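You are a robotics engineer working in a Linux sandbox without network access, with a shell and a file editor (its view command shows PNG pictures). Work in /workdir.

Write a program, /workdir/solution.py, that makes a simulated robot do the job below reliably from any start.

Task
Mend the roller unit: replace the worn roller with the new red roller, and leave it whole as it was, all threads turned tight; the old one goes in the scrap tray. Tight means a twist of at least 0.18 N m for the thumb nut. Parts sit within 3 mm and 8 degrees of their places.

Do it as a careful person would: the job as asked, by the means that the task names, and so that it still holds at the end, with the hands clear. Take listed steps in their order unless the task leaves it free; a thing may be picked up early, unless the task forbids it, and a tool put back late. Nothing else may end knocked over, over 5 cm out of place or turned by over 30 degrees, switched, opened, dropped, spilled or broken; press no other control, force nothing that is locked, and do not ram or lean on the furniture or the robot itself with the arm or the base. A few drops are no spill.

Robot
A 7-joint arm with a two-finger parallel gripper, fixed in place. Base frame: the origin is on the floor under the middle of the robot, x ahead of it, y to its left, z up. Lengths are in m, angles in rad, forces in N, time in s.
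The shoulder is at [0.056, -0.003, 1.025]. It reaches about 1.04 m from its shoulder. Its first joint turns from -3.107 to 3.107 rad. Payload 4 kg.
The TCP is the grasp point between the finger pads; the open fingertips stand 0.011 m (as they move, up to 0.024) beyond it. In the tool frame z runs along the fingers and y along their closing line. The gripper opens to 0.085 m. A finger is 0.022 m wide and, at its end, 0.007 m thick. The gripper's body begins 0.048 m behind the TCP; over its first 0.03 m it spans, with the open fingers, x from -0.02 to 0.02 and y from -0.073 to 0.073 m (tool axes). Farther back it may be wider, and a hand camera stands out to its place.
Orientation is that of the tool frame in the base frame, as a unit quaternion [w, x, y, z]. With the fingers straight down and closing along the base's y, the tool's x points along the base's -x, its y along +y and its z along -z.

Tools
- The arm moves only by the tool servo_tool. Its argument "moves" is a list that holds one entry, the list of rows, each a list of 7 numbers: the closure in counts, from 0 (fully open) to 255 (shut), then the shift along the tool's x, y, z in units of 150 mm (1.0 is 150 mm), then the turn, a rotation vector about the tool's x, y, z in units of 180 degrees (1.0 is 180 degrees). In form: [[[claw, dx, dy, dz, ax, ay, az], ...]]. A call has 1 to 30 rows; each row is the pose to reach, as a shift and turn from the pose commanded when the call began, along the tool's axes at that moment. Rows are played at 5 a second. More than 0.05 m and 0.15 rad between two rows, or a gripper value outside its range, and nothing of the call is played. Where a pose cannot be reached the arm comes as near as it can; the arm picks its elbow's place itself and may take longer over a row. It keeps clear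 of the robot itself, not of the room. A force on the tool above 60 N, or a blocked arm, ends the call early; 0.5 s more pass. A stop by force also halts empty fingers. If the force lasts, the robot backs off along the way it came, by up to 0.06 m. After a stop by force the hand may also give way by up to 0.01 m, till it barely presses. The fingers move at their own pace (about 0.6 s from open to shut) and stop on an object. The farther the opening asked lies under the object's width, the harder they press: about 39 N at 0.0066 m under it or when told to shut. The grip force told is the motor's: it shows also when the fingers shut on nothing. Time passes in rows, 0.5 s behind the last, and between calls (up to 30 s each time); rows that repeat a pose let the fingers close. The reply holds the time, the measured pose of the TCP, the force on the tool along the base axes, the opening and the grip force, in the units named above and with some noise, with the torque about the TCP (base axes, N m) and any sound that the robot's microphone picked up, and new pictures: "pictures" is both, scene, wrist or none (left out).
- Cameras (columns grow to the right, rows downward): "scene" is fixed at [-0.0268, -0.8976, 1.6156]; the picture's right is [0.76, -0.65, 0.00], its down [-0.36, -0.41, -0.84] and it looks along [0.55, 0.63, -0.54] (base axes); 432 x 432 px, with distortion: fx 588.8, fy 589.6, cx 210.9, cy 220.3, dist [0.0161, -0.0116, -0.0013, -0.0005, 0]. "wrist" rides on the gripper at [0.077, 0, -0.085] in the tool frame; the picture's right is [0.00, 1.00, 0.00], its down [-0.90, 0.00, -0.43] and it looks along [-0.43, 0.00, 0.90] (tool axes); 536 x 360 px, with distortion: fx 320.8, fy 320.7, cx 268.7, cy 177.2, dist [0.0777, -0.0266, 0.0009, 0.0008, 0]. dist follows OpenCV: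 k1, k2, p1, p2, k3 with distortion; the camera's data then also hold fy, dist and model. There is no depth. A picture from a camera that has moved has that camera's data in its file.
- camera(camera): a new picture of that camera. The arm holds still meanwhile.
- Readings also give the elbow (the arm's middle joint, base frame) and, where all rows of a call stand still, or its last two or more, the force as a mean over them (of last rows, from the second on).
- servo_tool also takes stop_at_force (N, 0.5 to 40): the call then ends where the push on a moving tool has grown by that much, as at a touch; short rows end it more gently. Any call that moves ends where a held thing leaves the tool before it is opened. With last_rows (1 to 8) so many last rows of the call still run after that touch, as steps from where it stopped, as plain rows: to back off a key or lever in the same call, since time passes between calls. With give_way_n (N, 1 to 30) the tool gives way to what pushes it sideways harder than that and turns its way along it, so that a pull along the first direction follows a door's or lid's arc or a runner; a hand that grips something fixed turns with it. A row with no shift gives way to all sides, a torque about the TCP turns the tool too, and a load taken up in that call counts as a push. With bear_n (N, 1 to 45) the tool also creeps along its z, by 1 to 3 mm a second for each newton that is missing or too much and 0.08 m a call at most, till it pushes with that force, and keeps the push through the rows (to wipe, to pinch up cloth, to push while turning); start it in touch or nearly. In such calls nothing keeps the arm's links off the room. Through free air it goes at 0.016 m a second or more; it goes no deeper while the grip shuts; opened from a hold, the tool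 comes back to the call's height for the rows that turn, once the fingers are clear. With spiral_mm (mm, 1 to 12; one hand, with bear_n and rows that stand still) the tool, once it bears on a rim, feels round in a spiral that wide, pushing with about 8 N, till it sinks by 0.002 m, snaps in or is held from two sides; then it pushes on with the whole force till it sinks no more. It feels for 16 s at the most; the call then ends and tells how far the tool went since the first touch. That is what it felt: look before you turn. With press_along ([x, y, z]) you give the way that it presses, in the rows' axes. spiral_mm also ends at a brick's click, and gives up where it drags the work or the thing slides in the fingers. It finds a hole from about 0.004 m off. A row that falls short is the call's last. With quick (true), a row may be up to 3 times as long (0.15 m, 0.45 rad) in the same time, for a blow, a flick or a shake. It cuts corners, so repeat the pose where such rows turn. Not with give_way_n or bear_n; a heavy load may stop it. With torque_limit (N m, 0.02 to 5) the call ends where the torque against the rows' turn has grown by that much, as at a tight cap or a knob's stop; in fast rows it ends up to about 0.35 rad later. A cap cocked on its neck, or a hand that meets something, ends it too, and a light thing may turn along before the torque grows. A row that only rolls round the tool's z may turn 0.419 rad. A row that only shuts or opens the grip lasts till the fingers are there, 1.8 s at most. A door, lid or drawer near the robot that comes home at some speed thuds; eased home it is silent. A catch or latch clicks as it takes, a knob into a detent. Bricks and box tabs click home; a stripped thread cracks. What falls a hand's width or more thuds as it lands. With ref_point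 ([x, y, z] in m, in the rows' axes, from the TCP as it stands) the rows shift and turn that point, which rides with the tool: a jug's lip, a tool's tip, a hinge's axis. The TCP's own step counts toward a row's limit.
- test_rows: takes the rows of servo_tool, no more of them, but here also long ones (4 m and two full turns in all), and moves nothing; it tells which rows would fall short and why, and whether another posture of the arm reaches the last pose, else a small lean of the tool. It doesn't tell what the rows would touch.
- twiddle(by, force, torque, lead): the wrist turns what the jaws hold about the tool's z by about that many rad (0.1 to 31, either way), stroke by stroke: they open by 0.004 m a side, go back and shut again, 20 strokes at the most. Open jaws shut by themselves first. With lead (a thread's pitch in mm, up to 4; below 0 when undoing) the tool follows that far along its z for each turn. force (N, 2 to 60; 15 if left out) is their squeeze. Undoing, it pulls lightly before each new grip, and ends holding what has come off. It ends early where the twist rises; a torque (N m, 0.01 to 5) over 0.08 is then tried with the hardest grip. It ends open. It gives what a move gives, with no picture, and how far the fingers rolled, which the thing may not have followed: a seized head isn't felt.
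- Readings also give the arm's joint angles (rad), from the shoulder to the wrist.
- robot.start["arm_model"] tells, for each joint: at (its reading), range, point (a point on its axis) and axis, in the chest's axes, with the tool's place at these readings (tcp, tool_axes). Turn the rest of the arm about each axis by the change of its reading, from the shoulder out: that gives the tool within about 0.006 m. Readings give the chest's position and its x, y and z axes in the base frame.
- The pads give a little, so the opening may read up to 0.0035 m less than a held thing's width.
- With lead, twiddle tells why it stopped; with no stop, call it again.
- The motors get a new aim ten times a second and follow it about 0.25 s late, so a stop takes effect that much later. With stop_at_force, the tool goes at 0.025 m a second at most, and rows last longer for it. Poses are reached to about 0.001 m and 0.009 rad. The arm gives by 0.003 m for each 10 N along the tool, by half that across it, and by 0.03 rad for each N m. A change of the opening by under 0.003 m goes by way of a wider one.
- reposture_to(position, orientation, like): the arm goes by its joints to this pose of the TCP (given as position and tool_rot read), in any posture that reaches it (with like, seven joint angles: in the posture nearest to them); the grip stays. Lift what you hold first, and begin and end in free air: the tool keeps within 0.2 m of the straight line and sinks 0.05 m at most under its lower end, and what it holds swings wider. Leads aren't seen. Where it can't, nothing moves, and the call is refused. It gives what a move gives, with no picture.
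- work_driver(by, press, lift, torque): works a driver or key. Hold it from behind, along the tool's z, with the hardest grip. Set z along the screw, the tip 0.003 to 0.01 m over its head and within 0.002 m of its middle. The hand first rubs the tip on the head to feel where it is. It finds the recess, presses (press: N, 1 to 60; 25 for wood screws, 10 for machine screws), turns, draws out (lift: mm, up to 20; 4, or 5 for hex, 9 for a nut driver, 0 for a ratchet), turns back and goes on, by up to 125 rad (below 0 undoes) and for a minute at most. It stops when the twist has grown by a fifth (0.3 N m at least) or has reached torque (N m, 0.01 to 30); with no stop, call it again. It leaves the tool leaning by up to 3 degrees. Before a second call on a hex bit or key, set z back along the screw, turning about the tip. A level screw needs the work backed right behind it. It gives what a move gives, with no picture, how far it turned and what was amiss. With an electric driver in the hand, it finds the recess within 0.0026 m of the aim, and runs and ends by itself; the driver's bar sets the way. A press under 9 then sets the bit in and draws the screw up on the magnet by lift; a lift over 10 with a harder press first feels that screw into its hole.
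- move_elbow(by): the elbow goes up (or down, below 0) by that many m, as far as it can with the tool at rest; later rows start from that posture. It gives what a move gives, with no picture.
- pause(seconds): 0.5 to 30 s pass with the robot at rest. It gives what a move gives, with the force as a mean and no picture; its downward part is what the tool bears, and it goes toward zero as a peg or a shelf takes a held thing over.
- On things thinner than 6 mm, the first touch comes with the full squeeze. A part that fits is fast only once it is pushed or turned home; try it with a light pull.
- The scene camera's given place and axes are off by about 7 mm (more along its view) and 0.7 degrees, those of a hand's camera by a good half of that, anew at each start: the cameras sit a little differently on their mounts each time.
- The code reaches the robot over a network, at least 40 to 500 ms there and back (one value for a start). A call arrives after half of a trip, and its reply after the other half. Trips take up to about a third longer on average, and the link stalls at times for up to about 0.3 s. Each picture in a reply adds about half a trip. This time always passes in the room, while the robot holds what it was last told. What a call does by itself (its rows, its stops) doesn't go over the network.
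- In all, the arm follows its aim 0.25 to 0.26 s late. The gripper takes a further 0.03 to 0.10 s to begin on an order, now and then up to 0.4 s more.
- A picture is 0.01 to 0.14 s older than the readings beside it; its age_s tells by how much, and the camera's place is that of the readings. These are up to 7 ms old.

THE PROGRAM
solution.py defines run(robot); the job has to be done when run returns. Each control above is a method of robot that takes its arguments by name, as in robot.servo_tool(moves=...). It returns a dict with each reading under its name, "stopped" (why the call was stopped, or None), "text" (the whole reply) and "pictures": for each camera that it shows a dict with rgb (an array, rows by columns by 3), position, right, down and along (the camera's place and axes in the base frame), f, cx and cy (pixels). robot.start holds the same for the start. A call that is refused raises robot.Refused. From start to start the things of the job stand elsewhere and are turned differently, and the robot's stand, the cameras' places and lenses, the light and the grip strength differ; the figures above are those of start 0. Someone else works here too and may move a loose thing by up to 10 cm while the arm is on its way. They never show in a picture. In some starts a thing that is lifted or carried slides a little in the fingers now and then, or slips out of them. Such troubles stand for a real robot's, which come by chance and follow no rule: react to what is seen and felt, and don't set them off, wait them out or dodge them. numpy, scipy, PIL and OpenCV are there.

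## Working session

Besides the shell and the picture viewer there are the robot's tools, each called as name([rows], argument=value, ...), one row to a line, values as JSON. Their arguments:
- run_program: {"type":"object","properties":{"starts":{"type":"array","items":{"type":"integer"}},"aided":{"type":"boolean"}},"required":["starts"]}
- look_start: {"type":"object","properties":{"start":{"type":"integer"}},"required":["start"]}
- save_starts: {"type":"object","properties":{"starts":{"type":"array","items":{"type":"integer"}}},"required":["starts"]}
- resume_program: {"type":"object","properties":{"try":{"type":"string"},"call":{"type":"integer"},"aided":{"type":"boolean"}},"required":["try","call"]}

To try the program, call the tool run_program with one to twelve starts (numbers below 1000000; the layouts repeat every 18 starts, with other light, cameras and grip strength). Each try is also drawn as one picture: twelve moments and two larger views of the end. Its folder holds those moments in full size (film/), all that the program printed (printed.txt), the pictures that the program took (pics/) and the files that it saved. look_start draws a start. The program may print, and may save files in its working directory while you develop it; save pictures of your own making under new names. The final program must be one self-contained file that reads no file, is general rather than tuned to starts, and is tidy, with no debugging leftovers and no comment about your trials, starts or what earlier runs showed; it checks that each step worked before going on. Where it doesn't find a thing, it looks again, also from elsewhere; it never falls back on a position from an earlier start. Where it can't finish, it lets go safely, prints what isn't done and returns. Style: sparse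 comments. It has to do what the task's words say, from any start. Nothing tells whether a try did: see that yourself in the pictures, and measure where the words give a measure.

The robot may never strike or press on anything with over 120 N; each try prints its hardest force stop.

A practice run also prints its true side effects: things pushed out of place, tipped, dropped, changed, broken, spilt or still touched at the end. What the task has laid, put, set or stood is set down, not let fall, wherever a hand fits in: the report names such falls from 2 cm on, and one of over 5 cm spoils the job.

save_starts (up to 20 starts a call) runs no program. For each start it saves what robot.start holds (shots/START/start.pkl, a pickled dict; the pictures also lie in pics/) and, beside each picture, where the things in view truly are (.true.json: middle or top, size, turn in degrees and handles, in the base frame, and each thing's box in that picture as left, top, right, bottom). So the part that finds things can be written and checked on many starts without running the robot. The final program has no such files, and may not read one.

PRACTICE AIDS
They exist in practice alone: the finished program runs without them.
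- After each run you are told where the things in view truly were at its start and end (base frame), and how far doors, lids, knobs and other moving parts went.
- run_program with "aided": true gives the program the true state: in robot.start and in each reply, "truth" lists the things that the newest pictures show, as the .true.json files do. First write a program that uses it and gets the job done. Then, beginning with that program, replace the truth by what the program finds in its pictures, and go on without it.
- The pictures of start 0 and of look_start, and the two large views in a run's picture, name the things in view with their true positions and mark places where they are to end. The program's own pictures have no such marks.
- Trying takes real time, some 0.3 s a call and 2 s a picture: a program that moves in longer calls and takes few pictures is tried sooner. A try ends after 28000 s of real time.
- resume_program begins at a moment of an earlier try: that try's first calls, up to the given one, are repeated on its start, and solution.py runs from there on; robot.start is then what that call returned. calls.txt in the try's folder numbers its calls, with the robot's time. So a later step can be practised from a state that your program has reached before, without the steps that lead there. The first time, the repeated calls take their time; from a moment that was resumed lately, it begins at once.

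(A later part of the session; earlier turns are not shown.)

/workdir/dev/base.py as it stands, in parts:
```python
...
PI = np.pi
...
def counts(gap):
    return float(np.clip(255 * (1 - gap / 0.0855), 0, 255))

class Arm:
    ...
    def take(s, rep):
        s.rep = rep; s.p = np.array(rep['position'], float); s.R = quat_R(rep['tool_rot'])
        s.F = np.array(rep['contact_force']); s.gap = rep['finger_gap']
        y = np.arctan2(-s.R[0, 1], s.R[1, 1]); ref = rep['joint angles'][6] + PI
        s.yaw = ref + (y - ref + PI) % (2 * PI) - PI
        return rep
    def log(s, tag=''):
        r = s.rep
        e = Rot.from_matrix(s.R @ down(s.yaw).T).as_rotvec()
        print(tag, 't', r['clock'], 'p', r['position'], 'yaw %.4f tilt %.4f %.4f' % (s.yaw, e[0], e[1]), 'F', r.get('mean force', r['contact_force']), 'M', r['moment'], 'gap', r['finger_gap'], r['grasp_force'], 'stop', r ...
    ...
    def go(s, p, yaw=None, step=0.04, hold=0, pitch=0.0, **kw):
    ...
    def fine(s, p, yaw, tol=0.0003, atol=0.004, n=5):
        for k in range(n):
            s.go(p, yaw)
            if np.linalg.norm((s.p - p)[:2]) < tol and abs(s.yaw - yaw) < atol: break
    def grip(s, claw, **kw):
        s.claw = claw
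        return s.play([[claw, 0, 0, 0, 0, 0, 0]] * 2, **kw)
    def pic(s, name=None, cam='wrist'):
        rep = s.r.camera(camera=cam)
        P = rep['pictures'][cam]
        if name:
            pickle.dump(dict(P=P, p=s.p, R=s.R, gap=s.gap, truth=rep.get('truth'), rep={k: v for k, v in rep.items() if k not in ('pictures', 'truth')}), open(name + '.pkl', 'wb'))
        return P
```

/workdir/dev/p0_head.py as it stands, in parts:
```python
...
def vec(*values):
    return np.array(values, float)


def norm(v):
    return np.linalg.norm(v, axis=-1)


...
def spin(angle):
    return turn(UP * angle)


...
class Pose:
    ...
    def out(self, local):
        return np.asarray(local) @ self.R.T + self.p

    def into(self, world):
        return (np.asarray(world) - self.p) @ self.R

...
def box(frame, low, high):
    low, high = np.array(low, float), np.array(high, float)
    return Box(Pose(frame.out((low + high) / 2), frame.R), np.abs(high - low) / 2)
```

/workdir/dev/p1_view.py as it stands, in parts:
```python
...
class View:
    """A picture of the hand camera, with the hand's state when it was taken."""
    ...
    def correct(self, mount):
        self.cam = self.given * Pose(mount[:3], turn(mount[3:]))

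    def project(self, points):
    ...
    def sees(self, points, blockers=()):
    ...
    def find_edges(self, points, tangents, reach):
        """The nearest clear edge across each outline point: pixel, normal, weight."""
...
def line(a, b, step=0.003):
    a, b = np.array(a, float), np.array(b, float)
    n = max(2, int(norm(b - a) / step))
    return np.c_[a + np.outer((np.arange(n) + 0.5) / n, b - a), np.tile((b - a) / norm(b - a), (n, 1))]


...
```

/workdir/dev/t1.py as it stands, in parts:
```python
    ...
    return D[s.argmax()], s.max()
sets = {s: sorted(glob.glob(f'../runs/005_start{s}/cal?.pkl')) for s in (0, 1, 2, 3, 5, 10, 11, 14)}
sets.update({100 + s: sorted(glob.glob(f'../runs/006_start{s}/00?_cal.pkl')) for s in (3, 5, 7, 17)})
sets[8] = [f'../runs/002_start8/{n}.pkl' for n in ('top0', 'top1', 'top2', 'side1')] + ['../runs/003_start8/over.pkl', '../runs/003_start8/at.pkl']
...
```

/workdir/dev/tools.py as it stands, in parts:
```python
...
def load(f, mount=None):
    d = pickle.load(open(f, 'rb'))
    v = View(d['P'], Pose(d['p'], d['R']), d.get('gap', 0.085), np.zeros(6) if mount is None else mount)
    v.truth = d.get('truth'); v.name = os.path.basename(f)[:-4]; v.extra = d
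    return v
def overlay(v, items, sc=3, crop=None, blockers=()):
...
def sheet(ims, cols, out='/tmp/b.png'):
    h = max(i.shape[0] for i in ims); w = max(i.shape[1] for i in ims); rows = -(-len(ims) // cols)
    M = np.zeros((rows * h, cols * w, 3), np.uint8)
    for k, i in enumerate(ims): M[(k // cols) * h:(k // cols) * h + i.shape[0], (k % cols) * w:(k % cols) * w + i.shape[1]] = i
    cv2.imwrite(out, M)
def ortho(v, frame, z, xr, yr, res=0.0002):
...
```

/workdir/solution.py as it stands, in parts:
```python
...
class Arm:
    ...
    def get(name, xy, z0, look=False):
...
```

```bash
cd /workdir/dev; cat > e6.py <<'EOF'
import sys
def run(robot):
    a = Arm(robot); real = sys.stdout; out = open('log.txt', 'w'); sys.stdout = out
    t_end = robot.start['clock'] + 520
    play0 = a.play
    def play(rows, **kw):
        if a.rep['clock'] > t_end: raise RuntimeError('budget')
        out.flush(); return play0(rows, **kw)
    a.play = play
    n = np.array([0.6593, 0.0387, 0.877])
    def roll(by, claw, step=0.41, pre=0, dz=0, **kw):
        k = int(np.ceil(abs(by) / step)); a.claw = claw
        a.play([[claw, 0, 0, 0, 0, 0, 0]] * pre + [[claw, 0, 0, dz * (i + 1) / k / 0.15, 0, 0, -by * (i + 1) / k / PI] for i in range(k)], **kw)
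    def truth(name):
        a.pic(name); print(name, [(t['centre'], t['yaw'], t['tilt']) for t in pickle.load(open(name + '.pkl', 'rb'))['truth'] if t['name'] == 'thumb nut'])
    def pull():
        z = a.p[2]; a.go(a.p + [0, 0, 0.008], step=0.001, stop_at_force=6); a.log('pull rose %.4f' % (a.p[2] - z))
        return a.p[2] - z > 0.005
    try:
        for i, off in enumerate((0.002, 0.001, 0.0)):
            q = n + [off, 0, 0]
            a.fine([q[0], q[1], 0.893], 5.6, n=3); a.log('over %.4f' % off)
            a.go([q[0], q[1], 0.876], 5.6, step=0.001, stop_at_force=3); a.log('touch'); truth('touch%d' % i)
            try:
                roll(-5.2, 255, bear_n=5, torque_limit=0.2); a.log('turn bear'); print(a.rep['text'][-260:])
            except robot.Refused as e:
                print('refused', e); a.go(a.p - [0, 0, 0.0015]); roll(-5.2, 255, torque_limit=0.2); a.log('turn')
            truth('turned%d' % i)
            z = a.p[2]
            if pull(): continue
            if off == 0: break
            a.go([a.p[0], a.p[1], z]); roll(5.2, 255, dz=-0.0008); a.log('undo')
            if pull(): continue
            roll(0.4 - a.yaw, counts(0.038), pre=1); a.go([n[0], n[1], z + 0.0008], 0.4); roll(5.2, 255, pre=1, dz=-0.0008); a.log('undo2')
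            if not pull(): break
        z = z
        for s in range(9):
            roll(5.6 - a.yaw, counts(0.038), pre=1); z = max(n[2], z - 0.0008); a.go([n[0], n[1], z], 5.6)
            roll(-5.2, counts(0.0245), pre=1, dz=0.0006, torque_limit=0.12); a.log('doup')
            if a.rep['stopped']: break
        truth('rundown')
        roll(3.5 - a.yaw, counts(0.038), pre=1); a.fine(n, 3.5, n=2); a.grip(255); a.log('regrip'); truth('regrip')
        for i in range(30):
            roll(-0.03, 255); a.take(robot.pause(seconds=0.5)); a.log('  inc'); print('     ', a.rep.get('mean moment'), [k for k in a.rep if 'mean' in k])
            if abs(a.rep['moment'][2]) > 0.42: break
        truth('tight'); a.grip(counts(0.038)); a.log('open'); truth('tight_open')
        a.grip(255); a.log('regrip')
        for i in range(10):
            roll(0.03, 255); a.log('  dec')
        roll(1.0, 255); a.grip(counts(0.038)); a.fine(n, 3.5, n=2); truth('loose')
        a.take(robot.twiddle(by=6, force=15, torque=0.3, lead=1.0)); print(a.rep['text']); a.claw = counts(a.gap); truth('twiddled')
        a.fine(n, 3.5, n=2); a.grip(255); a.log('regrip')
        for i in range(10):
            roll(-0.03, 255); a.log('  inc')
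            if abs(a.rep['moment'][2]) > 0.42: break
        truth('tight2'); a.grip(counts(0.04)); a.go(a.p + [0, 0, 0.04])
    finally:
        sys.stdout = real; out.close()
EOF
cat base.py e6.py > ../solution.py
```

```text
(no output)
```

resume_program(try="006_start3", call=43, aided=true)

```text
start 3: the program ran to its end; ended at 389 s after 154 calls; force stops 0; side effects: none; picture: runs/007_start3/film.png
truly, at the start (base frame, m): red roller middle [0.669, -0.258, 0.765], turned 137.0 degrees; knurled roller middle [0.66, -0.05, 0.791], turned -90.0 degrees; guide roller middle [0.66, -0.094, 0.791], turned -90.0 degrees; top plate middle [0.66, -0.05, 0.834], turned -90.0 degrees; finger guard middle [0.66, -0.05, 0.855], turned -90.0 degrees; thumb nut middle [0.66, 0.038, 0.857], turned -90.0 degrees; thumb nut middle [0.66, -0.138, 0.857], turned -90.0 degrees; worn roller middle [0.66, -0.006, 0.791], turned -90.0 degrees; unit scrap top [0.627, 0.278, 0.744], turned -81.0 degrees; scrap tray middle [0.627, 0.278, 0.759], turned -81.0 degrees
truly, at the end (base frame, m): red roller middle [0.669, -0.258, 0.765], turned 137.0 degrees; knurled roller middle [0.66, -0.05, 0.791], turned -90.0 degrees; guide roller middle [0.66, -0.094, 0.791], turned -90.0 degrees; top plate middle [0.66, -0.05, 0.834], turned -90.0 degrees; finger guard middle [0.66, -0.05, 0.855], turned -90.0 degrees; thumb nut middle [0.66, 0.038, 0.857], turned 104.0 degrees; thumb nut middle [0.66, -0.138, 0.857], turned -90.0 degrees; worn roller middle [0.66, -0.006, 0.791], turned -90.0 degrees; unit scrap top [0.627, 0.278, 0.744], turned -81.0 degrees; scrap tray middle [0.627, 0.278, 0.759], turned -81.0 degrees; roller unit leaflet middle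 [0.933, -0.12, 0.873], turned -77.0 degrees
```

```bash
cd /workdir/runs/007_start3; cut -c1-260 log.txt | sed 's/ tilt [-0-9. ]* F/ F/'
```

```text
over 0.0020 t 134.6 p [0.6617, 0.0381, 0.8934] yaw 5.5954 F [-0.2, -0.2, -1.3] M [-0.01, 0.03, 0.0] gap 0.0275 28.8 stop None
touch t 137.5 p [0.6605, 0.0377, 0.8838] yaw 5.6043 F [-1.8, -1.9, -0.4] M [0.07, 0.02, 0.03] gap 0.0275 28.9 stop stopped in row 12: the force on the tool changed by as much as was asked; the commanded pose now lies on the row's line, as fa
touch0 [([0.66, 0.038, 0.863], 135.0, 0), ([0.66, -0.138, 0.857], -90.0, 0)]
turn bear t 146.1 p [0.6601, 0.0384, 0.8827] yaw 0.4046 F [-3.6, -1.8, 4.2] M [-0.01, 0.1, -0.01] gap 0.0266 29.3 stop None
129, 0.827, 0.143, 1.127, -0.113, 1.194, -2.728]
elbow: [0.3704, 0.0348, 1.3086]
joints allow a turn about the tool's z of: [0.698, -6.283]
chest position: [-0.0003, -0.0002, 1.0249]
chest axes: [[1.0, 0.0, 0.0002], [0.0, 1.0, 0.0001], [-0.0002, -0.0001, 1.0]]
turned0 [([0.66, 0.038, 0.863], -160.0, 0), ([0.66, -0.138, 0.857], -90.0, 0)]
pull rose 0.0000 t 148.4 p [0.66, 0.0384, 0.8827] yaw 0.4026 F [-1.4, 0.2, -0.8] M [-0.11, -0.01, -0.01] gap 0.0266 29.1 stop stopped in row 8: the force on the tool changed by as much as was asked; the commanded pose now lies on the row's
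undo t 154.7 p [0.6606, 0.038, 0.8845] yaw 5.6106 F [-2.9, 0.0, -0.2] M [-0.03, 0.07, 0.02] gap 0.0266 28.7 stop None
pull rose 0.0077 t 157.1 p [0.6614, 0.0383, 0.8922] yaw 5.6043 F [-0.3, 0.1, -0.3] M [-0.01, -0.03, -0.01] gap 0.0266 28.6 stop None
over 0.0010 t 159.5 p [0.6605, 0.0382, 0.8939] yaw 5.5954 F [0.3, -0.4, 0.7] M [0.03, 0.0, -0.02] gap 0.0266 28.8 stop None
touch t 162.3 p [0.66, 0.0381, 0.8838] yaw 5.6024 F [0.8, -1.1, -0.4] M [-0.03, -0.03, -0.03] gap 0.0266 28.8 stop stopped in row 11: the force on the tool changed by as much as was asked; the commanded pose now lies on the row's line, as f
touch1 [([0.66, 0.038, 0.863], 139.0, 0), ([0.66, -0.138, 0.857], -90.0, 0)]
turn bear t 170.8 p [0.66, 0.0382, 0.8829] yaw 0.4046 F [0.7, -3.2, 4.2] M [0.09, 0.19, 0.04] gap 0.0266 28.8 stop None
133, 0.827, 0.152, 1.129, -0.122, 1.194, -2.721]
elbow: [0.3667, 0.0358, 1.3097]
joints allow a turn about the tool's z of: [0.698, -6.283]
chest position: [-0.0002, -0.0002, 1.0249]
chest axes: [[1.0, 0.0, 0.0001], [0.0, 1.0, 0.0001], [-0.0001, -0.0001, 1.0]]
turned1 [([0.66, 0.038, 0.863], -158.0, 0), ([0.66, -0.138, 0.857], -90.0, 0)]
pull rose 0.0000 t 173.5 p [0.66, 0.0382, 0.8829] yaw 0.4046 F [0.2, -0.5, 0.3] M [-0.04, 0.0, 0.02] gap 0.0266 28.7 stop stopped in row 9: the force on the tool changed by as much as was asked; the commanded pose now lies on the row's line,
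undo t 179.6 p [0.6597, 0.0383, 0.8843] yaw 5.5979 F [3.0, -0.3, -0.4] M [0.03, -0.06, 0.0] gap 0.0266 28.7 stop None
pull rose 0.0076 t 182.0 p [0.6602, 0.0386, 0.8919] yaw 5.5979 F [0.2, -0.2, 0.9] M [-0.02, -0.02, 0.0] gap 0.0266 29.2 stop None
over 0.0000 t 184.4 p [0.6588, 0.0384, 0.8928] yaw 5.5979 F [0.2, 0.5, -0.5] M [0.01, -0.02, 0.05] gap 0.0266 28.8 stop None
touch t 187.1 p [0.6601, 0.0383, 0.8837] yaw 5.5979 F [1.3, 0.5, 0.6] M [0.02, -0.05, -0.06] gap 0.0266 29.4 stop stopped in row 11: the force on the tool changed by as much as was asked; the commanded pose now lies on the row's line, as far
touch2 [([0.66, 0.038, 0.863], 140.0, 0), ([0.66, -0.138, 0.857], -90.0, 0)]
turn bear t 195.7 p [0.66, 0.0382, 0.883] yaw 0.4007 F [0.1, -1.5, 4.7] M [-0.01, 0.03, 0.02] gap 0.0266 29.4 stop None
les: [0.122, 0.826, 0.126, 1.131, -0.099, 1.19, -2.742]
elbow: [0.3678, 0.0297, 1.3068]
joints allow a turn about the tool's z of: [0.698, -6.283]
chest position: [-0.0002, -0.0001, 1.0249]
chest axes: [[1.0, 0.0, 0.0001], [0.0, 1.0, 0.0], [-0.0001, 0.0, 1.0]]
turned2 [([0.66, 0.038, 0.863], -158.0, 0), ([0.66, -0.138, 0.857], -90.0, 0)]
pull rose 0.0000 t 198.2 p [0.6601, 0.0382, 0.883] yaw 0.3987 F [1.3, -0.1, -0.1] M [-0.01, -0.04, 0.01] gap 0.0266 29.1 stop stopped in row 9: the force on the tool changed by as much as was asked; the commanded pose now lies on the row's 
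doup t 210.2 p [0.6604, 0.0386, 0.8814] yaw 0.3924 F [2.0, -1.1, 0.0] M [0.08, 0.01, 0.02] gap 0.0268 5.8 stop None
doup t 221.6 p [0.6599, 0.0385, 0.8807] yaw 0.3905 F [3.5, -1.1, 1.1] M [0.03, -0.06, -0.02] gap 0.0269 5.7 stop None
doup t 233.2 p [0.6598, 0.0382, 0.8807] yaw 0.3924 F [0.3, -4.0, -0.9] M [-0.04, 0.0, -0.02] gap 0.0269 6.2 stop None
doup t 245.6 p [0.6605, 0.0386, 0.8791] yaw 0.3885 F [2.4, -2.1, 0.1] M [0.04, -0.01, -0.04] gap 0.0268 5.7 stop None
doup t 257.3 p [0.6591, 0.0377, 0.8783] yaw 0.3987 F [-0.9, -1.1, -0.3] M [0.0, 0.0, 0.0] gap 0.027 5.9 stop None
doup t 269.0 p [0.6589, 0.0381, 0.8779] yaw 0.3924 F [-0.3, -3.5, -0.5] M [0.02, 0.04, 0.01] gap 0.0269 6.7 stop None
doup t 278.9 p [0.6601, 0.0383, 0.877] yaw 2.7774 F [-1.1, -0.3, -0.4] M [-0.03, 0.03, -0.03] gap 0.0276 8.6 stop stopped in row 9: the torque grew by the amount asked; the commanded pose is now the measured one
rundown [([0.66, 0.038, 0.857], 132.0, 0), ([0.66, -0.138, 0.857], -90.0, 0)]
regrip t 283.3 p [0.6588, 0.0379, 0.8763] yaw 3.4995 F [0.6, -0.62, 0.09] M [-0.03, 0.01, -0.03] gap 0.0269 29.1 stop None
regrip [([0.66, 0.038, 0.857], 132.0, 0), ([0.66, -0.138, 0.857], -90.0, 0)]
  inc t 285.3 p [0.6588, 0.038, 0.8763] yaw 3.4712 F [-1.72, -2.65, 0.56] M [-0.18, 0.03, 0.08] gap 0.0269 28.8 stop None
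      None ['mean force']
  inc t 287.1 p [0.6588, 0.0379, 0.8763] yaw 3.4387 F [-1.73, -2.92, 0.54] M [0.13, -0.04, 0.03] gap 0.0269 28.8 stop None
      None ['mean force']
  inc t 289.0 p [0.6588, 0.038, 0.8763] yaw 3.4104 F [0.2, -0.67, 0.42] M [0.27, -0.05, -0.06] gap 0.0269 28.7 stop None
      None ['mean force']
  inc t 290.9 p [0.6588, 0.0381, 0.8762] yaw 3.3801 F [0.23, -0.07, 0.07] M [0.24, -0.04, -0.1] gap 0.0269 29.1 stop None
      None ['mean force']
  inc t 292.8 p [0.6588, 0.0381, 0.8762] yaw 3.3479 F [-0.01, 0.29, 0.08] M [-0.38, 0.05, 0.18] gap 0.0269 28.9 stop None
      None ['mean force']
  inc t 294.6 p [0.6587, 0.0381, 0.8762] yaw 3.3198 F [0.1, -0.1, 0.42] M [0.12, -0.05, 0.03] gap 0.0269 28.6 stop None
      None ['mean force']
  inc t 296.5 p [0.6587, 0.0382, 0.8762] yaw 3.2918 F [-0.08, 0.05, 0.13] M [-0.36, 0.05, 0.1] gap 0.0269 28.9 stop None
      None ['mean force']
  inc t 298.4 p [0.6587, 0.0382, 0.8761] yaw 3.2597 F [-0.02, 0.66, 0.63] M [0.34, -0.05, -0.08] gap 0.0269 29.1 stop None
      None ['mean force']
  inc t 300.4 p [0.6586, 0.0383, 0.8761] yaw 3.2296 F [2.32, -0.77, 0.0] M [0.31, -0.04, -0.02] gap 0.0269 29.0 stop None
      None ['mean force']
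  inc t 302.3 p [0.6586, 0.0383, 0.8761] yaw 3.2036 F [0.2, -0.41, 0.29] M [-0.36, -0.06, 0.25] gap 0.0269 29.2 stop None
      None ['mean force']
  inc t 304.1 p [0.6586, 0.0383, 0.876] yaw 3.1736 F [0.08, 0.05, 0.77] M [-0.32, 0.11, 0.17] gap 0.0269 28.4 stop None
      None ['mean force']
  inc t 306.8 p [0.6586, 0.0384, 0.8761] yaw 3.1396 F [-0.05, 0.54, -0.37] M [0.02, 0.12, 0.04] gap 0.0269 28.7 stop None
      None ['mean force']
  inc t 308.6 p [0.6587, 0.0384, 0.8761] yaw 3.1136 F [-0.24, 0.5, -0.15] M [0.22, -0.14, 0.12] gap 0.0269 28.8 stop None
      None ['mean force']
  inc t 310.5 p [0.6587, 0.0384, 0.8761] yaw 3.0796 F [-0.06, 0.21, -0.3] M [0.11, -0.13, 0.18] gap 0.0269 29.2 stop None
      None ['mean force']
  inc t 312.4 p [0.6587, 0.0384, 0.8761] yaw 3.0536 F [-0.09, -0.07, -0.12] M [0.14, -0.13, 0.28] gap 0.0269 28.8 stop None
      None ['mean force']
  inc t 314.2 p [0.6589, 0.0386, 0.8762] yaw 3.0235 F [-0.06, -0.33, 0.21] M [-0.02, 0.15, 0.04] gap 0.0269 28.4 stop None
      None ['mean force']
  inc t 316.9 p [0.6589, 0.0386, 0.8761] yaw 2.9914 F [-0.12, 0.08, 0.74] M [-0.28, 0.01, 0.34] gap 0.0269 29.0 stop None
      None ['mean force']
  inc t 318.7 p [0.6589, 0.0387, 0.8761] yaw 2.9614 F [-0.17, 0.2, 0.19] M [0.27, -0.21, 0.2] gap 0.0269 28.7 stop None
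      None ['mean force']
  inc t 320.6 p [0.6588, 0.0387, 0.8761] yaw 2.9333 F [2.43, -1.15, 0.15] M [-0.24, 0.17, 0.21] gap 0.0269 27.9 stop None
      None ['mean force']
  inc t 322.5 p [0.6588, 0.0388, 0.8761] yaw 2.9011 F [3.01, -1.23, 0.48] M [-0.2, 0.12, 0.2] gap 0.027 28.5 stop None
      None ['mean force']
  inc t 324.3 p [0.6587, 0.0387, 0.8761] yaw 2.8728 F [3.33, -1.12, 0.08] M [-0.3, 0.11, 0.21] gap 0.027 28.7 stop None
      None ['mean force']
  inc t 326.2 p [0.6586, 0.0388, 0.8761] yaw 2.8405 F [0.59, 0.37, 0.07] M [-0.25, 0.12, 0.34] gap 0.027 28.5 stop None
      None ['mean force']
  inc t 328.1 p [0.6587, 0.0388, 0.8761] yaw 2.8100 F [0.26, -0.23, 0.4] M [-0.05, 0.1, 0.15] gap 0.027 28.8 stop None
      None ['mean force']
  inc t 329.9 p [0.6587, 0.0389, 0.876] yaw 2.7797 F [-0.26, -0.24, 0.31] M [0.12, -0.17, 0.21] gap 0.0273 28.9 stop None
      None ['mean force']
  inc t 332.6 p [0.6585, 0.039, 0.876] yaw 2.7511 F [-0.37, 0.01, -0.34] M [-0.12, 0.16, 0.14] gap 0.0273 29.1 stop None
      None ['mean force']
  inc t 334.4 p [0.6588, 0.0389, 0.8761] yaw 2.7205 F [-0.83, 0.46, -0.08] M [-0.06, 0.16, 0.07] gap 0.0273 28.4 stop None
      None ['mean force']
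  inc t 336.3 p [0.6591, 0.0388, 0.8761] yaw 2.6919 F [-0.47, 0.22, 0.14] M [0.23, -0.06, 0.12] gap 0.0273 29.2 stop None
      None ['mean force']
  inc t 338.2 p [0.6591, 0.0389, 0.8761] yaw 2.6652 F [-0.05, -0.27, 0.22] M [0.05, -0.1, 0.22] gap 0.0273 28.8 stop None
      None ['mean force']
  inc t 340.0 p [0.6591, 0.0389, 0.8762] yaw 2.6342 F [-0.18, -0.1, 0.01] M [-0.03, 0.14, 0.1] gap 0.0282 28.5 stop None
      None ['mean force']
  inc t 342.8 p [0.6592, 0.0389, 0.8762] yaw 2.6012 F [0.27, -0.16, 0.69] M [-0.17, 0.16, 0.12] gap 0.0282 28.6 stop None
      None ['mean force']
tight [([0.66, 0.038, 0.857], 92.0, 0), ([0.66, -0.138, 0.857], -90.0, 0)]
open t 344.1 p [0.6588, 0.0387, 0.8752] yaw 2.6012 F [0.4, 0.01, 0.12] M [0.01, 0.03, 0.02] gap 0.0379 0.1 stop None
tight_open [([0.66, 0.038, 0.857], 92.0, 0), ([0.66, -0.138, 0.857], -90.0, 0)]
regrip t 345.8 p [0.6589, 0.0387, 0.8754] yaw 2.6012 F [-0.09, -0.1, 0.53] M [-0.15, 0.02, 0.11] gap 0.0279 28.8 stop None
  dec t 346.6 p [0.6587, 0.0388, 0.8754] yaw 2.6196 F [2.6, 0.8, 0.9] M [-0.11, 0.0, -0.21] gap 0.0279 29.2 stop None
  dec t 348.1 p [0.6584, 0.0389, 0.8754] yaw 2.6550 F [-1.4, 0.4, 0.8] M [-0.03, -0.05, -0.14] gap 0.0276 28.5 stop None
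  dec t 348.9 p [0.6586, 0.0388, 0.8754] yaw 2.6773 F [0.4, 4.0, -3.4] M [-0.05, 0.07, -0.17] gap 0.0276 28.8 stop None
  dec t 349.7 p [0.659, 0.0386, 0.8754] yaw 2.7123 F [-0.2, 3.0, -3.2] M [0.07, 0.07, -0.18] gap 0.0276 28.4 stop None
  dec t 350.6 p [0.6591, 0.0385, 0.8754] yaw 2.7409 F [1.0, 1.4, -4.4] M [-0.02, 0.08, -0.16] gap 0.0276 28.9 stop None
  dec t 351.3 p [0.6597, 0.0383, 0.8753] yaw 2.7735 F [2.1, 1.8, -3.5] M [-0.11, 0.02, -0.14] gap 0.0271 28.4 stop None
  dec t 352.1 p [0.6599, 0.0382, 0.8753] yaw 2.7978 F [4.2, 2.5, -4.7] M [0.02, -0.03, -0.18] gap 0.0271 28.4 stop None
  dec t 352.9 p [0.6602, 0.0382, 0.8753] yaw 2.8264 F [4.4, 0.5, -5.3] M [-0.18, 0.07, -0.16] gap 0.0271 28.5 stop None
  dec t 353.7 p [0.6602, 0.0381, 0.8753] yaw 2.8527 F [2.1, 0.9, -4.2] M [-0.16, 0.03, -0.3] gap 0.0269 28.8 stop None
  dec t 354.5 p [0.6602, 0.0382, 0.8753] yaw 2.8810 F [3.6, 1.6, -4.5] M [-0.11, 0.01, -0.44] gap 0.0269 28.9 stop None
loose [([0.66, 0.038, 0.857], 152.0, 0), ([0.66, -0.138, 0.857], -90.0, 0)]
clock: 375.6
position: [0.6604, 0.0384, 0.877]
tool_rot: [-0.001, 0.977, 0.214, -0.004]
contact_force: [0.2, -1.1, 0.1]
mean force: [-0.23, -0.11, 0.01]
moment: [-0.01, 0.01, -0.01]
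finger_gap: 0.0416
grasp_force: 0.1
joint angles: [-0.274, 0.979, -0.808, 1.1, 0.667, 1.318, -0.024]
elbow: [0.39, -0.1021, 1.2656]
chest position: [-0.0001, -0.0001, 1.0249]
chest axes: [[1.0, 0.0, 0.0], [0.0, 1.0, 0.0], [0.0, 0.0, 1.0]]
fingers rolled: 0.82
strokes: 2
stopped: the twist at the wrist rose to the torque asked for
twiddled [([0.66, 0.038, 0.857], 106.0, 0), ([0.66, -0.138, 0.857], -90.0, 0)]
regrip t 378.4 p [0.6591, 0.0379, 0.8769] yaw 3.4956 F [-0.05, -1.22, 0.17] M [0.23, 0.03, -0.11] gap 0.028 29.0 stop None
  inc t 379.2 p [0.6593, 0.038, 0.8769] yaw 3.4791 F [-2.4, -2.6, 0.1] M [0.02, -0.01, 0.32] gap 0.028 28.9 stop None
  inc t 380.0 p [0.6596, 0.0382, 0.8769] yaw 3.4508 F [0.6, -1.9, -0.2] M [-0.2, -0.03, 0.27] gap 0.028 28.3 stop None
  inc t 380.8 p [0.6594, 0.0384, 0.8772] yaw 3.4186 F [1.3, -2.3, -0.5] M [0.06, 0.03, 0.28] gap 0.028 29.1 stop None
  inc t 381.6 p [0.6594, 0.0384, 0.8772] yaw 3.3883 F [2.2, -2.3, 0.1] M [0.01, 0.01, 0.28] gap 0.028 29.0 stop None
  inc t 382.4 p [0.6593, 0.0384, 0.8772] yaw 3.3600 F [1.3, -1.6, 0.1] M [-0.17, -0.03, 0.28] gap 0.028 28.5 stop None
  inc t 383.2 p [0.6594, 0.0384, 0.8772] yaw 3.3238 F [0.7, -4.1, -0.6] M [-0.07, -0.03, 0.25] gap 0.028 29.2 stop None
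  inc t 383.9 p [0.6596, 0.0385, 0.8772] yaw 3.2977 F [1.4, -2.5, -0.1] M [-0.05, -0.01, 0.16] gap 0.028 28.8 stop None
  inc t 384.7 p [0.6597, 0.0386, 0.8771] yaw 3.2617 F [1.0, -3.5, -0.1] M [0.09, 0.04, 0.15] gap 0.0274 29.1 stop None
  inc t 385.6 p [0.6596, 0.0386, 0.8772] yaw 3.2336 F [1.5, -2.2, -0.7] M [-0.13, -0.03, 0.13] gap 0.0274 28.8 stop None
  inc t 386.4 p [0.6594, 0.0385, 0.8772] yaw 3.1996 F [1.4, -2.6, 0.0] M [-0.19, -0.06, 0.18] gap 0.0274 28.5 stop None
tight2 [([0.66, 0.038, 0.857], 104.0, 0), ([0.66, -0.138, 0.857], -90.0, 0)]
```

```bash
cd /workdir/dev; cat > t2.py <<'EOF'
for f in ('p0_head.py', 'p1_view.py', 'tools.py'): exec(open(f).read())
M = pickle.load(open('mounts.pkl', 'rb'))
def L(s, n): return load(glob.glob(f'../runs/006_start{s}/*{n}.pkl')[0], M[100 + s])
m = M[103]
c = vec(0.6591, -0.0493, 0.74); U = Pose(c, spin(PI / 2))
ims = []
v = L(3, '004_cal'); ims.append(ortho(v, U, 0.016, (-0.14, -0.085), (-0.05, 0.05), 0.0002))
v = L(3, '023_far_red'); ims.append(ortho(v, U, 0.016, (-0.14, -0.085), (-0.05, 0.05), 0.0002))
ims.append(ortho(v, U, 0.026, (-0.14, -0.085), (-0.05, 0.05), 0.0002))
v = L(3, '024_above_red'); ims.append(ortho(v, U, 0.016, (-0.14, -0.085), (-0.05, 0.05), 0.0002))
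ims.append(ortho(v, U, 0.026, (-0.14, -0.085), (-0.05, 0.05), 0.0002))
sheet(ims, 5, '/tmp/a.png')
ims = []
v = L(3, '036_above_plate'); F = Pose(vec(0.4355, -0.0685, 0.74), spin(np.radians(91)))
ims.append(ortho(v, F, 0.005, (-0.11, 0.11), (-0.036, 0.036), 0.00016))
ims.append(ortho(v, F, 0.017, (-0.11, 0.11), (-0.036, 0.036), 0.00016))
v = L(3, '034_far_plate'); F = Pose(vec(0.5085, -0.0703, 0.74), spin(np.radians(90)))
ims.append(ortho(v, F, 0.004, (-0.11, 0.11), (-0.025, 0.025), 0.00016))
sheet(ims, 1, '/tmp/b.png')
EOF
python t2.py
```

```text
(no output)
```

View /tmp/a.png

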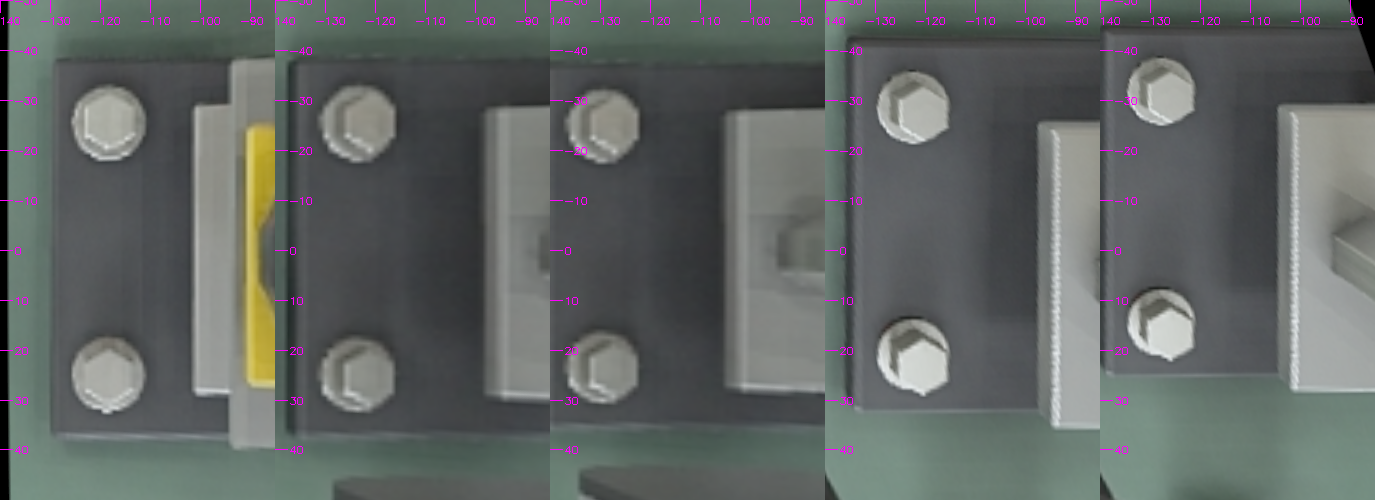

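View /tmp/b.png

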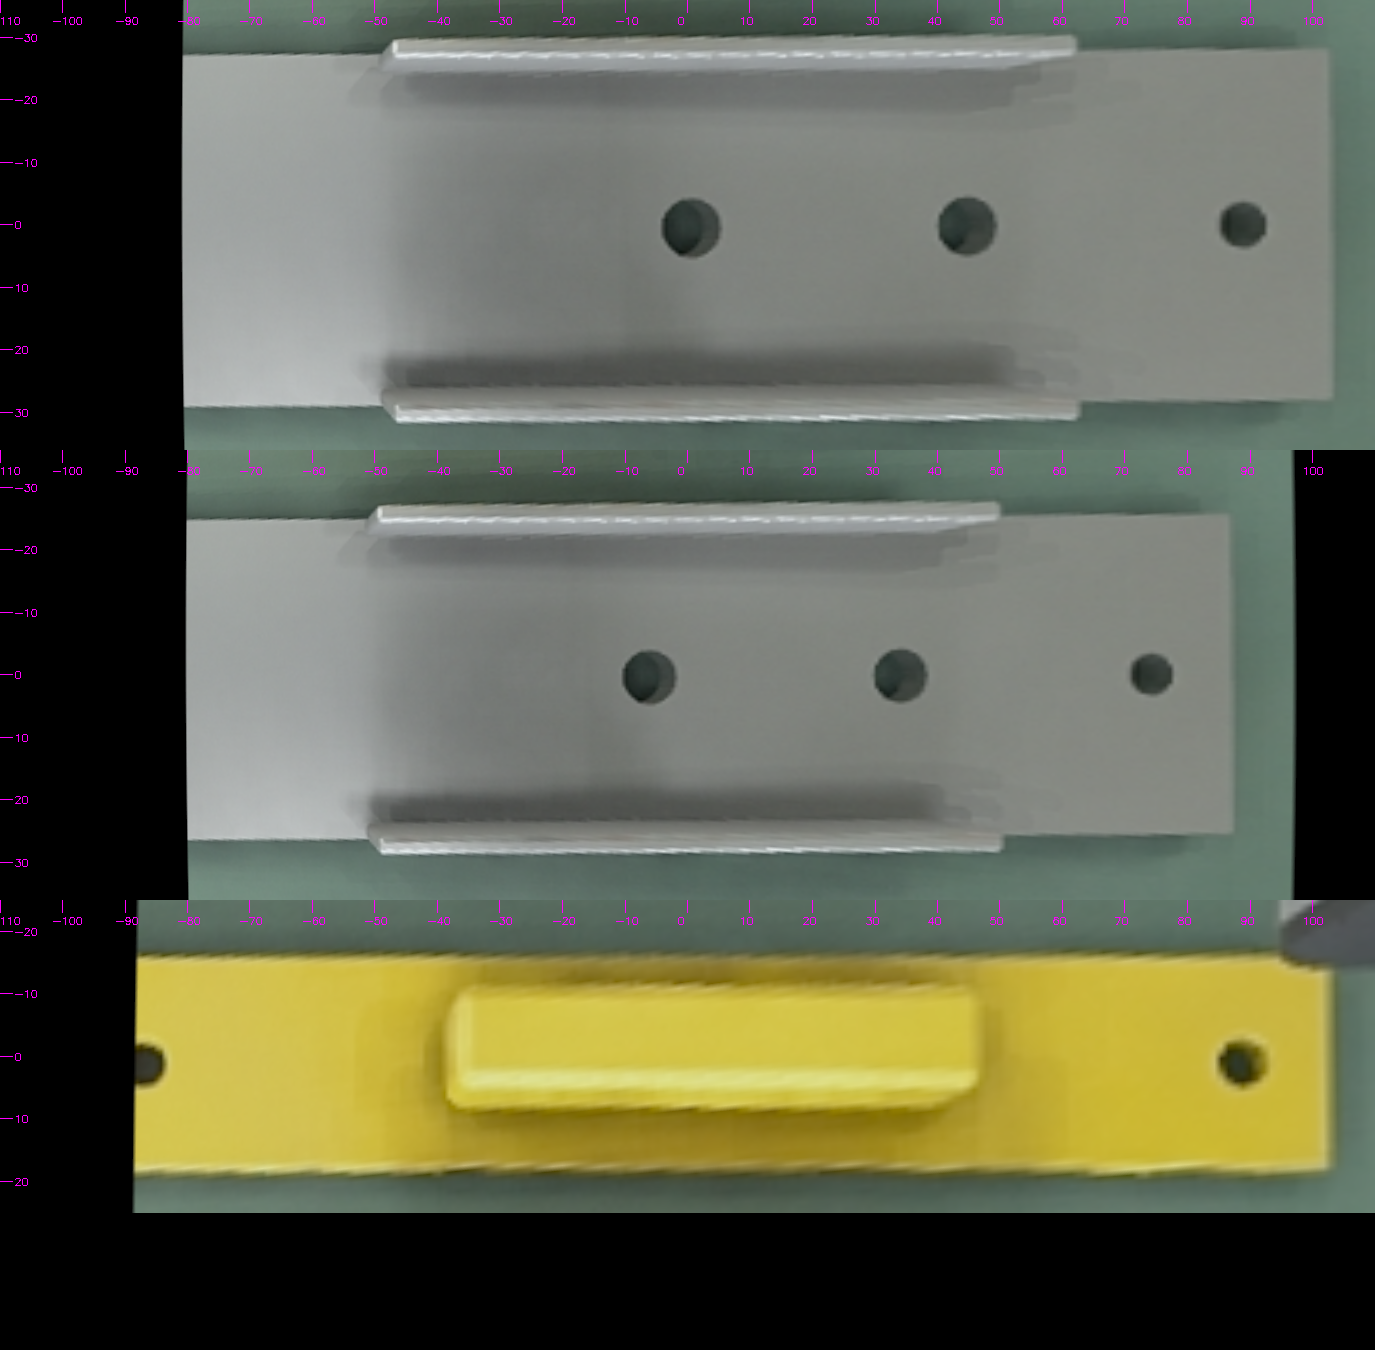

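```bash
cd /workdir/dev; cat > t3.py <<'EOF'
for f in ('p0_head.py', 'p1_view.py', 'tools.py'): exec(open(f).read())
M = pickle.load(open('mounts.pkl', 'rb'))
names = 'nr nz hr gy gz bx by bz wx wy wr wz py pz'.split()
d0 = np.array([0.01375, 0.1258, 0.003, 0.017, 0.109, 0.1295, 0.038, 0.008, 0.118, 0.026, 0.007, 0.009, 0.028, 0.091])
def groups(d, eye):
    D = dict(zip(names, d)); G = {}
    a = np.linspace(0, 2 * PI, 60, endpoint=False); c, s = np.cos(a), np.sin(a)
    def circ(r, z, x, y, k=1): return np.c_[x + r * c, y + r * s, z + 0 * a, -s, c, 0 * a][::k]
    def ln(a, b, n): return line(a, b, norm(np.array(b) - a) / (n + 0.5))
    G['nut'] = np.vstack([circ(D['nr'], D['nz'], x, 0) for x in (-0.088, 0.088)])
    G['hole'] = np.vstack([circ(D['hr'], D['nz'], x, 0, 4) for x in (-0.088, 0.088)])
    G['guard'] = np.vstack([ln([-0.068, sg * D['gy'], D['gz'] - 0.004 * (sg * eye[1] > 0.017)], [0.068, sg * D['gy'], D['gz'] - 0.004 * (sg * eye[1] > 0.017)], 30) for sg in (-1, 1)])
    G['base'] = np.vstack([ln([-0.125, sg * D['by'], D['bz']], [0.125, sg * D['by'], D['bz']], 50) for sg in (-1, 1) if sg * eye[1] < 0.04] + [ln([sg * D['bx'], -0.035, D['bz']], [sg * D['bx'], 0.035, D['bz']], 30) for sg in (-1, 1) if sg * eye[0] < 0.135] + [np.zeros((0, 6))])
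    G['washer'] = np.vstack([circ(D['wr'], D['wz'], i * D['wx'], j * D['wy'], 2) for i in (-1, 1) for j in (-1, 1)])
    G['plate'] = np.vstack([ln([i * 0.06, sg * D['py'], D['pz'] - 0.005 * (sg * eye[1] > 0.028)], [i * 0.1, sg * D['py'], D['pz'] - 0.005 * (sg * eye[1] > 0.028)], 10) for sg in (-1, 1) for i in (-1, 1)])
    return G
def blockers(U, g):
    B = [box(U, [x - 0.014, -0.014, 0.111], [x + 0.014, 0.014, 0.1245]) for x in (-0.088, 0.088)] + [box(U, [-0.038, -0.009, 0.11], [0.038, 0.009, 0.126])]
    if g in ('base', 'washer', 'plate'): B += [box(U, [-0.103, -0.018, 0.104], [0.103, 0.018, 0.11])]
    if g in ('base', 'washer'): B += [box(U, [-0.104, -0.030, 0.085], [0.104, 0.030, 0.092]), box(U, [-0.052, -0.03, 0.085], [0.052, 0.03, 0.104]), box(U, [-0.103, -0.029, 0.012], [0.103, 0.029, 0.027]), box(U, [-0.095, -0.017, 0.012], [0.095, 0.017, 0.09])]
    return B
sets = {s: sorted(glob.glob(f'../runs/005_start{s}/cal?.pkl')) for s in (0, 1, 2, 3, 5, 10, 11, 14)}
sets.update({100 + s: sorted(glob.glob(f'../runs/006_start{s}/00?_cal.pkl')) for s in (3, 5, 7, 17)})
V = {s: [load(f, M[s]) for f in fs] for s, fs in sets.items()}
C = {s: np.r_[[t for t in V[s][0].truth if t['name'] == 'finger guard'][0]['centre'][:2], 0.74] for s in V}
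X = {s: np.r_[M[s], 0, 0, 0] for s in V}; d = d0.copy()
def pose(s, x): return Pose(C[s] + [x[6], x[7], 0], spin(PI / 2 + x[8]))
for it, reach in enumerate((4, 3, 2, 2, 1.5, 1.5)):
    F = {}
    for s in V:
        U = pose(s, X[s]); F[s] = []
        for v in V[s]:
            v.correct(X[s][:6]); eye = U.into(v.cam.p)
            for g, e in groups(d, eye).items():
                if not len(e): continue
                k = v.sees(U.out(e[:, :3]), blockers(U, g))
                if k.any(): F[s].append((v, g, eye, k, *v.find_edges(U.out(e[k, :3]), e[k, 3:] @ U.R.T, reach)))
    def res(s, x, d, by=False):
        U = pose(s, x); r = []; cache = {}
        for v, g, eye, k, px, n, w in F[s]:
            if id(v) not in cache: v.correct(x[:6]); cache[id(v)] = groups(d, eye)
            off = ((v.project(U.out(cache[id(v)][g][k, :3])) - px) * n).sum(1)
            r.append((g, off[w > 0]) if by else w * np.sign(off) * np.sqrt(np.log1p((off / (reach / 4)) ** 2)))
        return r if by else np.concatenate(r + [x[:3] / 0.004, x[3:6] / 0.01])
    for s in V: X[s] = least_squares(lambda x: res(s, x, d), X[s], x_scale=1e-3, max_nfev=10).x
    free = [i for i, n in enumerate(names) if n not in ('gz', 'pz')]
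    def put(z): e = d.copy(); e[free] = z; return e
    d = put(least_squares(lambda z: np.concatenate([res(s, X[s], put(z)) for s in V]), d[free], x_scale=1e-3, max_nfev=5).x)
print(dict(zip(names, (d * 1000).round(2).tolist())))
for s in V:
    r = res(s, X[s], d, True)
    print(s, (X[s] * 1000).round(1), {g: round(float(np.median(np.abs(np.concatenate([o for h, o in r if h == g])))), 2) for g in ('nut', 'hole', 'guard', 'base', 'washer', 'plate')})
M.update({s: X[s][:6] for s in V}); pickle.dump(M, open('mounts2.pkl', 'wb')); pickle.dump({s: (pose(s, X[s]).p, pose(s, X[s]).R) for s in V}, open('units.pkl', 'wb'))
EOF
time python t3.py
```

```text
{'nr': 13.51, 'nz': 125.87, 'hr': 3.15, 'gy': 17.09, 'gz': 109.0, 'bx': 128.83, 'by': 37.89, 'bz': 6.72, 'wx': 118.03, 'wy': 25.98, 'wr': 7.71, 'wz': 6.99, 'py': 28.12, 'pz': 91.0}
0 [-0.2 -0.7 -5.7 -3.2 -1.7 -0.1  0.8  0.4 -2.5] {'nut': 0.22, 'hole': 0.38, 'guard': 0.28, 'base': 0.45, 'washer': 0.18, 'plate': 0.23}
1 [ 0.2 -0.2 -3.4 -2.2  1.8  4.7  0.6 -0.  -0.2] {'nut': 0.2, 'hole': 0.31, 'guard': 0.26, 'base': 0.22, 'washer': 0.13, 'plate': 0.2}
2 [-0.6 -1.   0.6 -0.2 -1.3 -5.6 -0.7 -0.3  1.3] {'nut': 0.21, 'hole': 0.3, 'guard': 0.29, 'base': 0.37, 'washer': 0.23, 'plate': 0.21}
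3 [-0.9  5.1 -0.8  1.8  4.1  3.3 -0.8  0.8  0.5] {'nut': 0.22, 'hole': 0.3, 'guard': 0.25, 'base': 0.42, 'washer': 0.15, 'plate': 0.23}
5 [ 1.5  0.4  0.6  1.8  8.5 -0.6 -0.6  1.1 -0.3] {'nut': 0.3, 'hole': 0.41, 'guard': 0.3, 'base': 0.36, 'washer': 0.21, 'plate': 0.24}
10 [ 3.   4.1  5.4 -1.3 -3.1  5.8 -0.8 -0.4 -3.1] {'nut': 0.21, 'hole': 0.24, 'guard': 0.23, 'base': 0.26, 'washer': 0.18, 'plate': 0.17}
11 [ 2.3 -0.8  1.3  0.8  4.1  1.9 -0.5 -0.8 -0. ] {'nut': 0.25, 'hole': 0.31, 'guard': 0.42, 'base': 0.42, 'washer': 0.17, 'plate': 0.23}
14 [ 2.3 -3.   1.  -1.5 -5.8 -6.2  0.9  0.4  0.4] {'nut': 0.21, 'hole': 0.27, 'guard': 0.3, 'base': 0.18, 'washer': 0.21, 'plate': 0.23}
103 [-1.   5.1 -1.   1.9  5.2  1.9 -1.   0.6  1.7] {'nut': 0.31, 'hole': 0.4, 'guard': 0.23, 'base': 0.74, 'washer': 0.22, 'plate': 0.21}
105 [ 1.6  0.8  0.5  2.9  8.1 -0.2 -0.4  1.  -0.8] {'nut': 0.24, 'hole': 0.38, 'guard': 0.3, 'base': 0.24, 'washer': 0.2, 'plate': 0.21}
107 [-0.1 -3.8  2.5  0.5  4.6 -1.3 -1.  -1.1  2. ] {'nut': 0.22, 'hole': 0.42, 'guard': 0.28, 'base': 0.73, 'washer': 0.2, 'plate': 0.22}
117 [-2.1  2.4  4.2 -5.1  1.9 -4.4 -0.6  1.3  1.9] {'nut': 0.24, 'hole': 0.41, 'guard': 0.29, 'base': 0.45, 'washer': 0.16, 'plate': 0.25}
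real	1m16.471s
user	1m20.458s
sys	0m1.392s
```

```bash
cd /workdir/dev; cat > t4.py <<'EOF'
for f in ('p0_head.py', 'p1_view.py', 'tools.py'): exec(open(f).read())
M = pickle.load(open('mounts2.pkl', 'rb'))
def L(s, n): return load(glob.glob(f'../runs/006_start{s}/*{n}.pkl')[0], M[100 + s])
ims = []
def o(v, xy, z, r=0.02): ims.append(ortho(v, Pose(vec(*xy, 0.74), spin(PI / 2)), z, (-r, r), (-r, r), 0.00012))
v = L(3, '030_above_collar'); o(v, (0.569, -0.0497), 0.009); o(v, (0.571, -0.0985), 0.014); o(v, (0.569, -0.0005), 0.014)
v = L(3, '042_above_sleeveA'); o(v, (0.569, -0.0005), 0.014); o(v, (0.569, 0.05), 0.017)
v = L(3, '024_above_red'); o(v, (0.668, -0.2575), 0.05)
v = L(3, '020_above_worn'); o(v, (0.659, -0.0054), 0.076)
v = L(3, '052_lost_sleeveB'); o(v, (0.569, -0.15), 0.017)
sheet(ims, 4, '/tmp/a.png')
ims = []
for n in ('side0', 'side1', 'side2'):
    try: v = load(f'../runs/002_start8/{n}.pkl', M[8])
    except Exception as e: print(e); continue
    c = np.array([t for t in v.truth if t['name'] == 'thumb nut'][0]['centre']); ims.append(overlay(v, [], 4, (c, 45)))
for f in sorted(glob.glob('../runs/003_start8/gap*.pkl'))[:0]: ims.append(overlay(load(f), [], 1))
for n in ('008_held_nut', '009_held_nut'):
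    v = L(3, n); ims.append(overlay(v, [], 4, (v.tool.out([0, 0, 0.02]), 45)))
sheet(ims, 5, '/tmp/b.png')
cv2.imwrite('/tmp/a.png', np.vstack([cv2.resize(cv2.imread('/tmp/b.png'), (1336, int(360 * 1336 / 1800))), cv2.resize(cv2.imread('/tmp/a.png'), (1336, 668))]))
EOF
python t4.py
```

```text
(no output)
```

View /tmp/a.png

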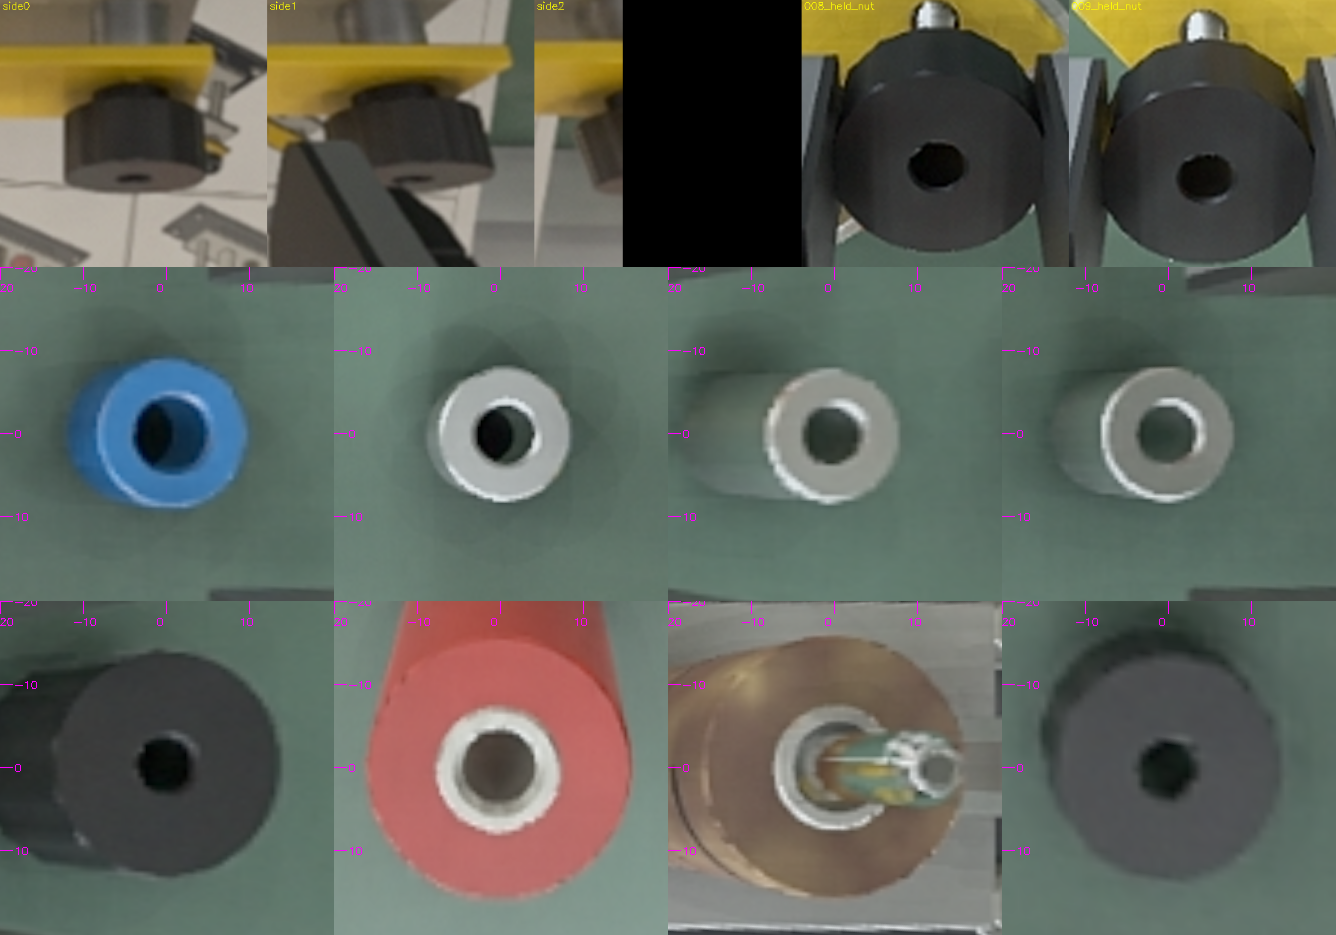

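```bash
cd /workdir/dev; cat > t5.py <<'EOF'
for f in ('p0_head.py', 'p1_view.py', 'tools.py'): exec(open(f).read())
COL = dict(bench=(0, 140, 0), yellow=(0, 255, 255), red=(0, 0, 255), blue=(255, 80, 0), brown=(0, 90, 170), black=(40, 40, 40), white=(255, 255, 255))
def paint(v):
    im = np.full(v.rgb.shape, 150, np.uint8)
    for k in ('white', 'black', 'bench', 'brown', 'yellow', 'red', 'blue'): im[v.colour[k] > 0.5] = COL[k]
    return im
ims = []
fs = [f'../runs/005_start{s}/cal0.pkl' for s in (0, 1, 2, 5, 10, 11, 14)] + ['../runs/002_start8/top0.pkl'] + [f'../runs/006_start{s}/002_overB.pkl' for s in (5, 7, 17)] + ['../runs/006_start3/020_above_worn.pkl']
for f in fs:
    v = load(f); ims += [cv2.resize(v.rgb.astype(np.uint8)[:, :, ::-1], None, fx=0.5, fy=0.5, interpolation=cv2.INTER_AREA), cv2.resize(paint(v), None, fx=0.5, fy=0.5, interpolation=cv2.INTER_AREA)]
for s in (4, 6, 9, 12, 13, 15):
    S = pickle.load(open(f'../shots/{s}/start.pkl', 'rb')); v = View(S['pictures']['wrist'], Pose(np.zeros(3), np.eye(3)), 0.085, np.zeros(6))
    ims += [cv2.resize(v.rgb.astype(np.uint8)[:, :, ::-1], None, fx=0.5, fy=0.5, interpolation=cv2.INTER_AREA), cv2.resize(paint(v), None, fx=0.5, fy=0.5, interpolation=cv2.INTER_AREA)]
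sheet(ims, 6, '/tmp/a.png')
EOF
python t5.py
```

```text
(no output)
```

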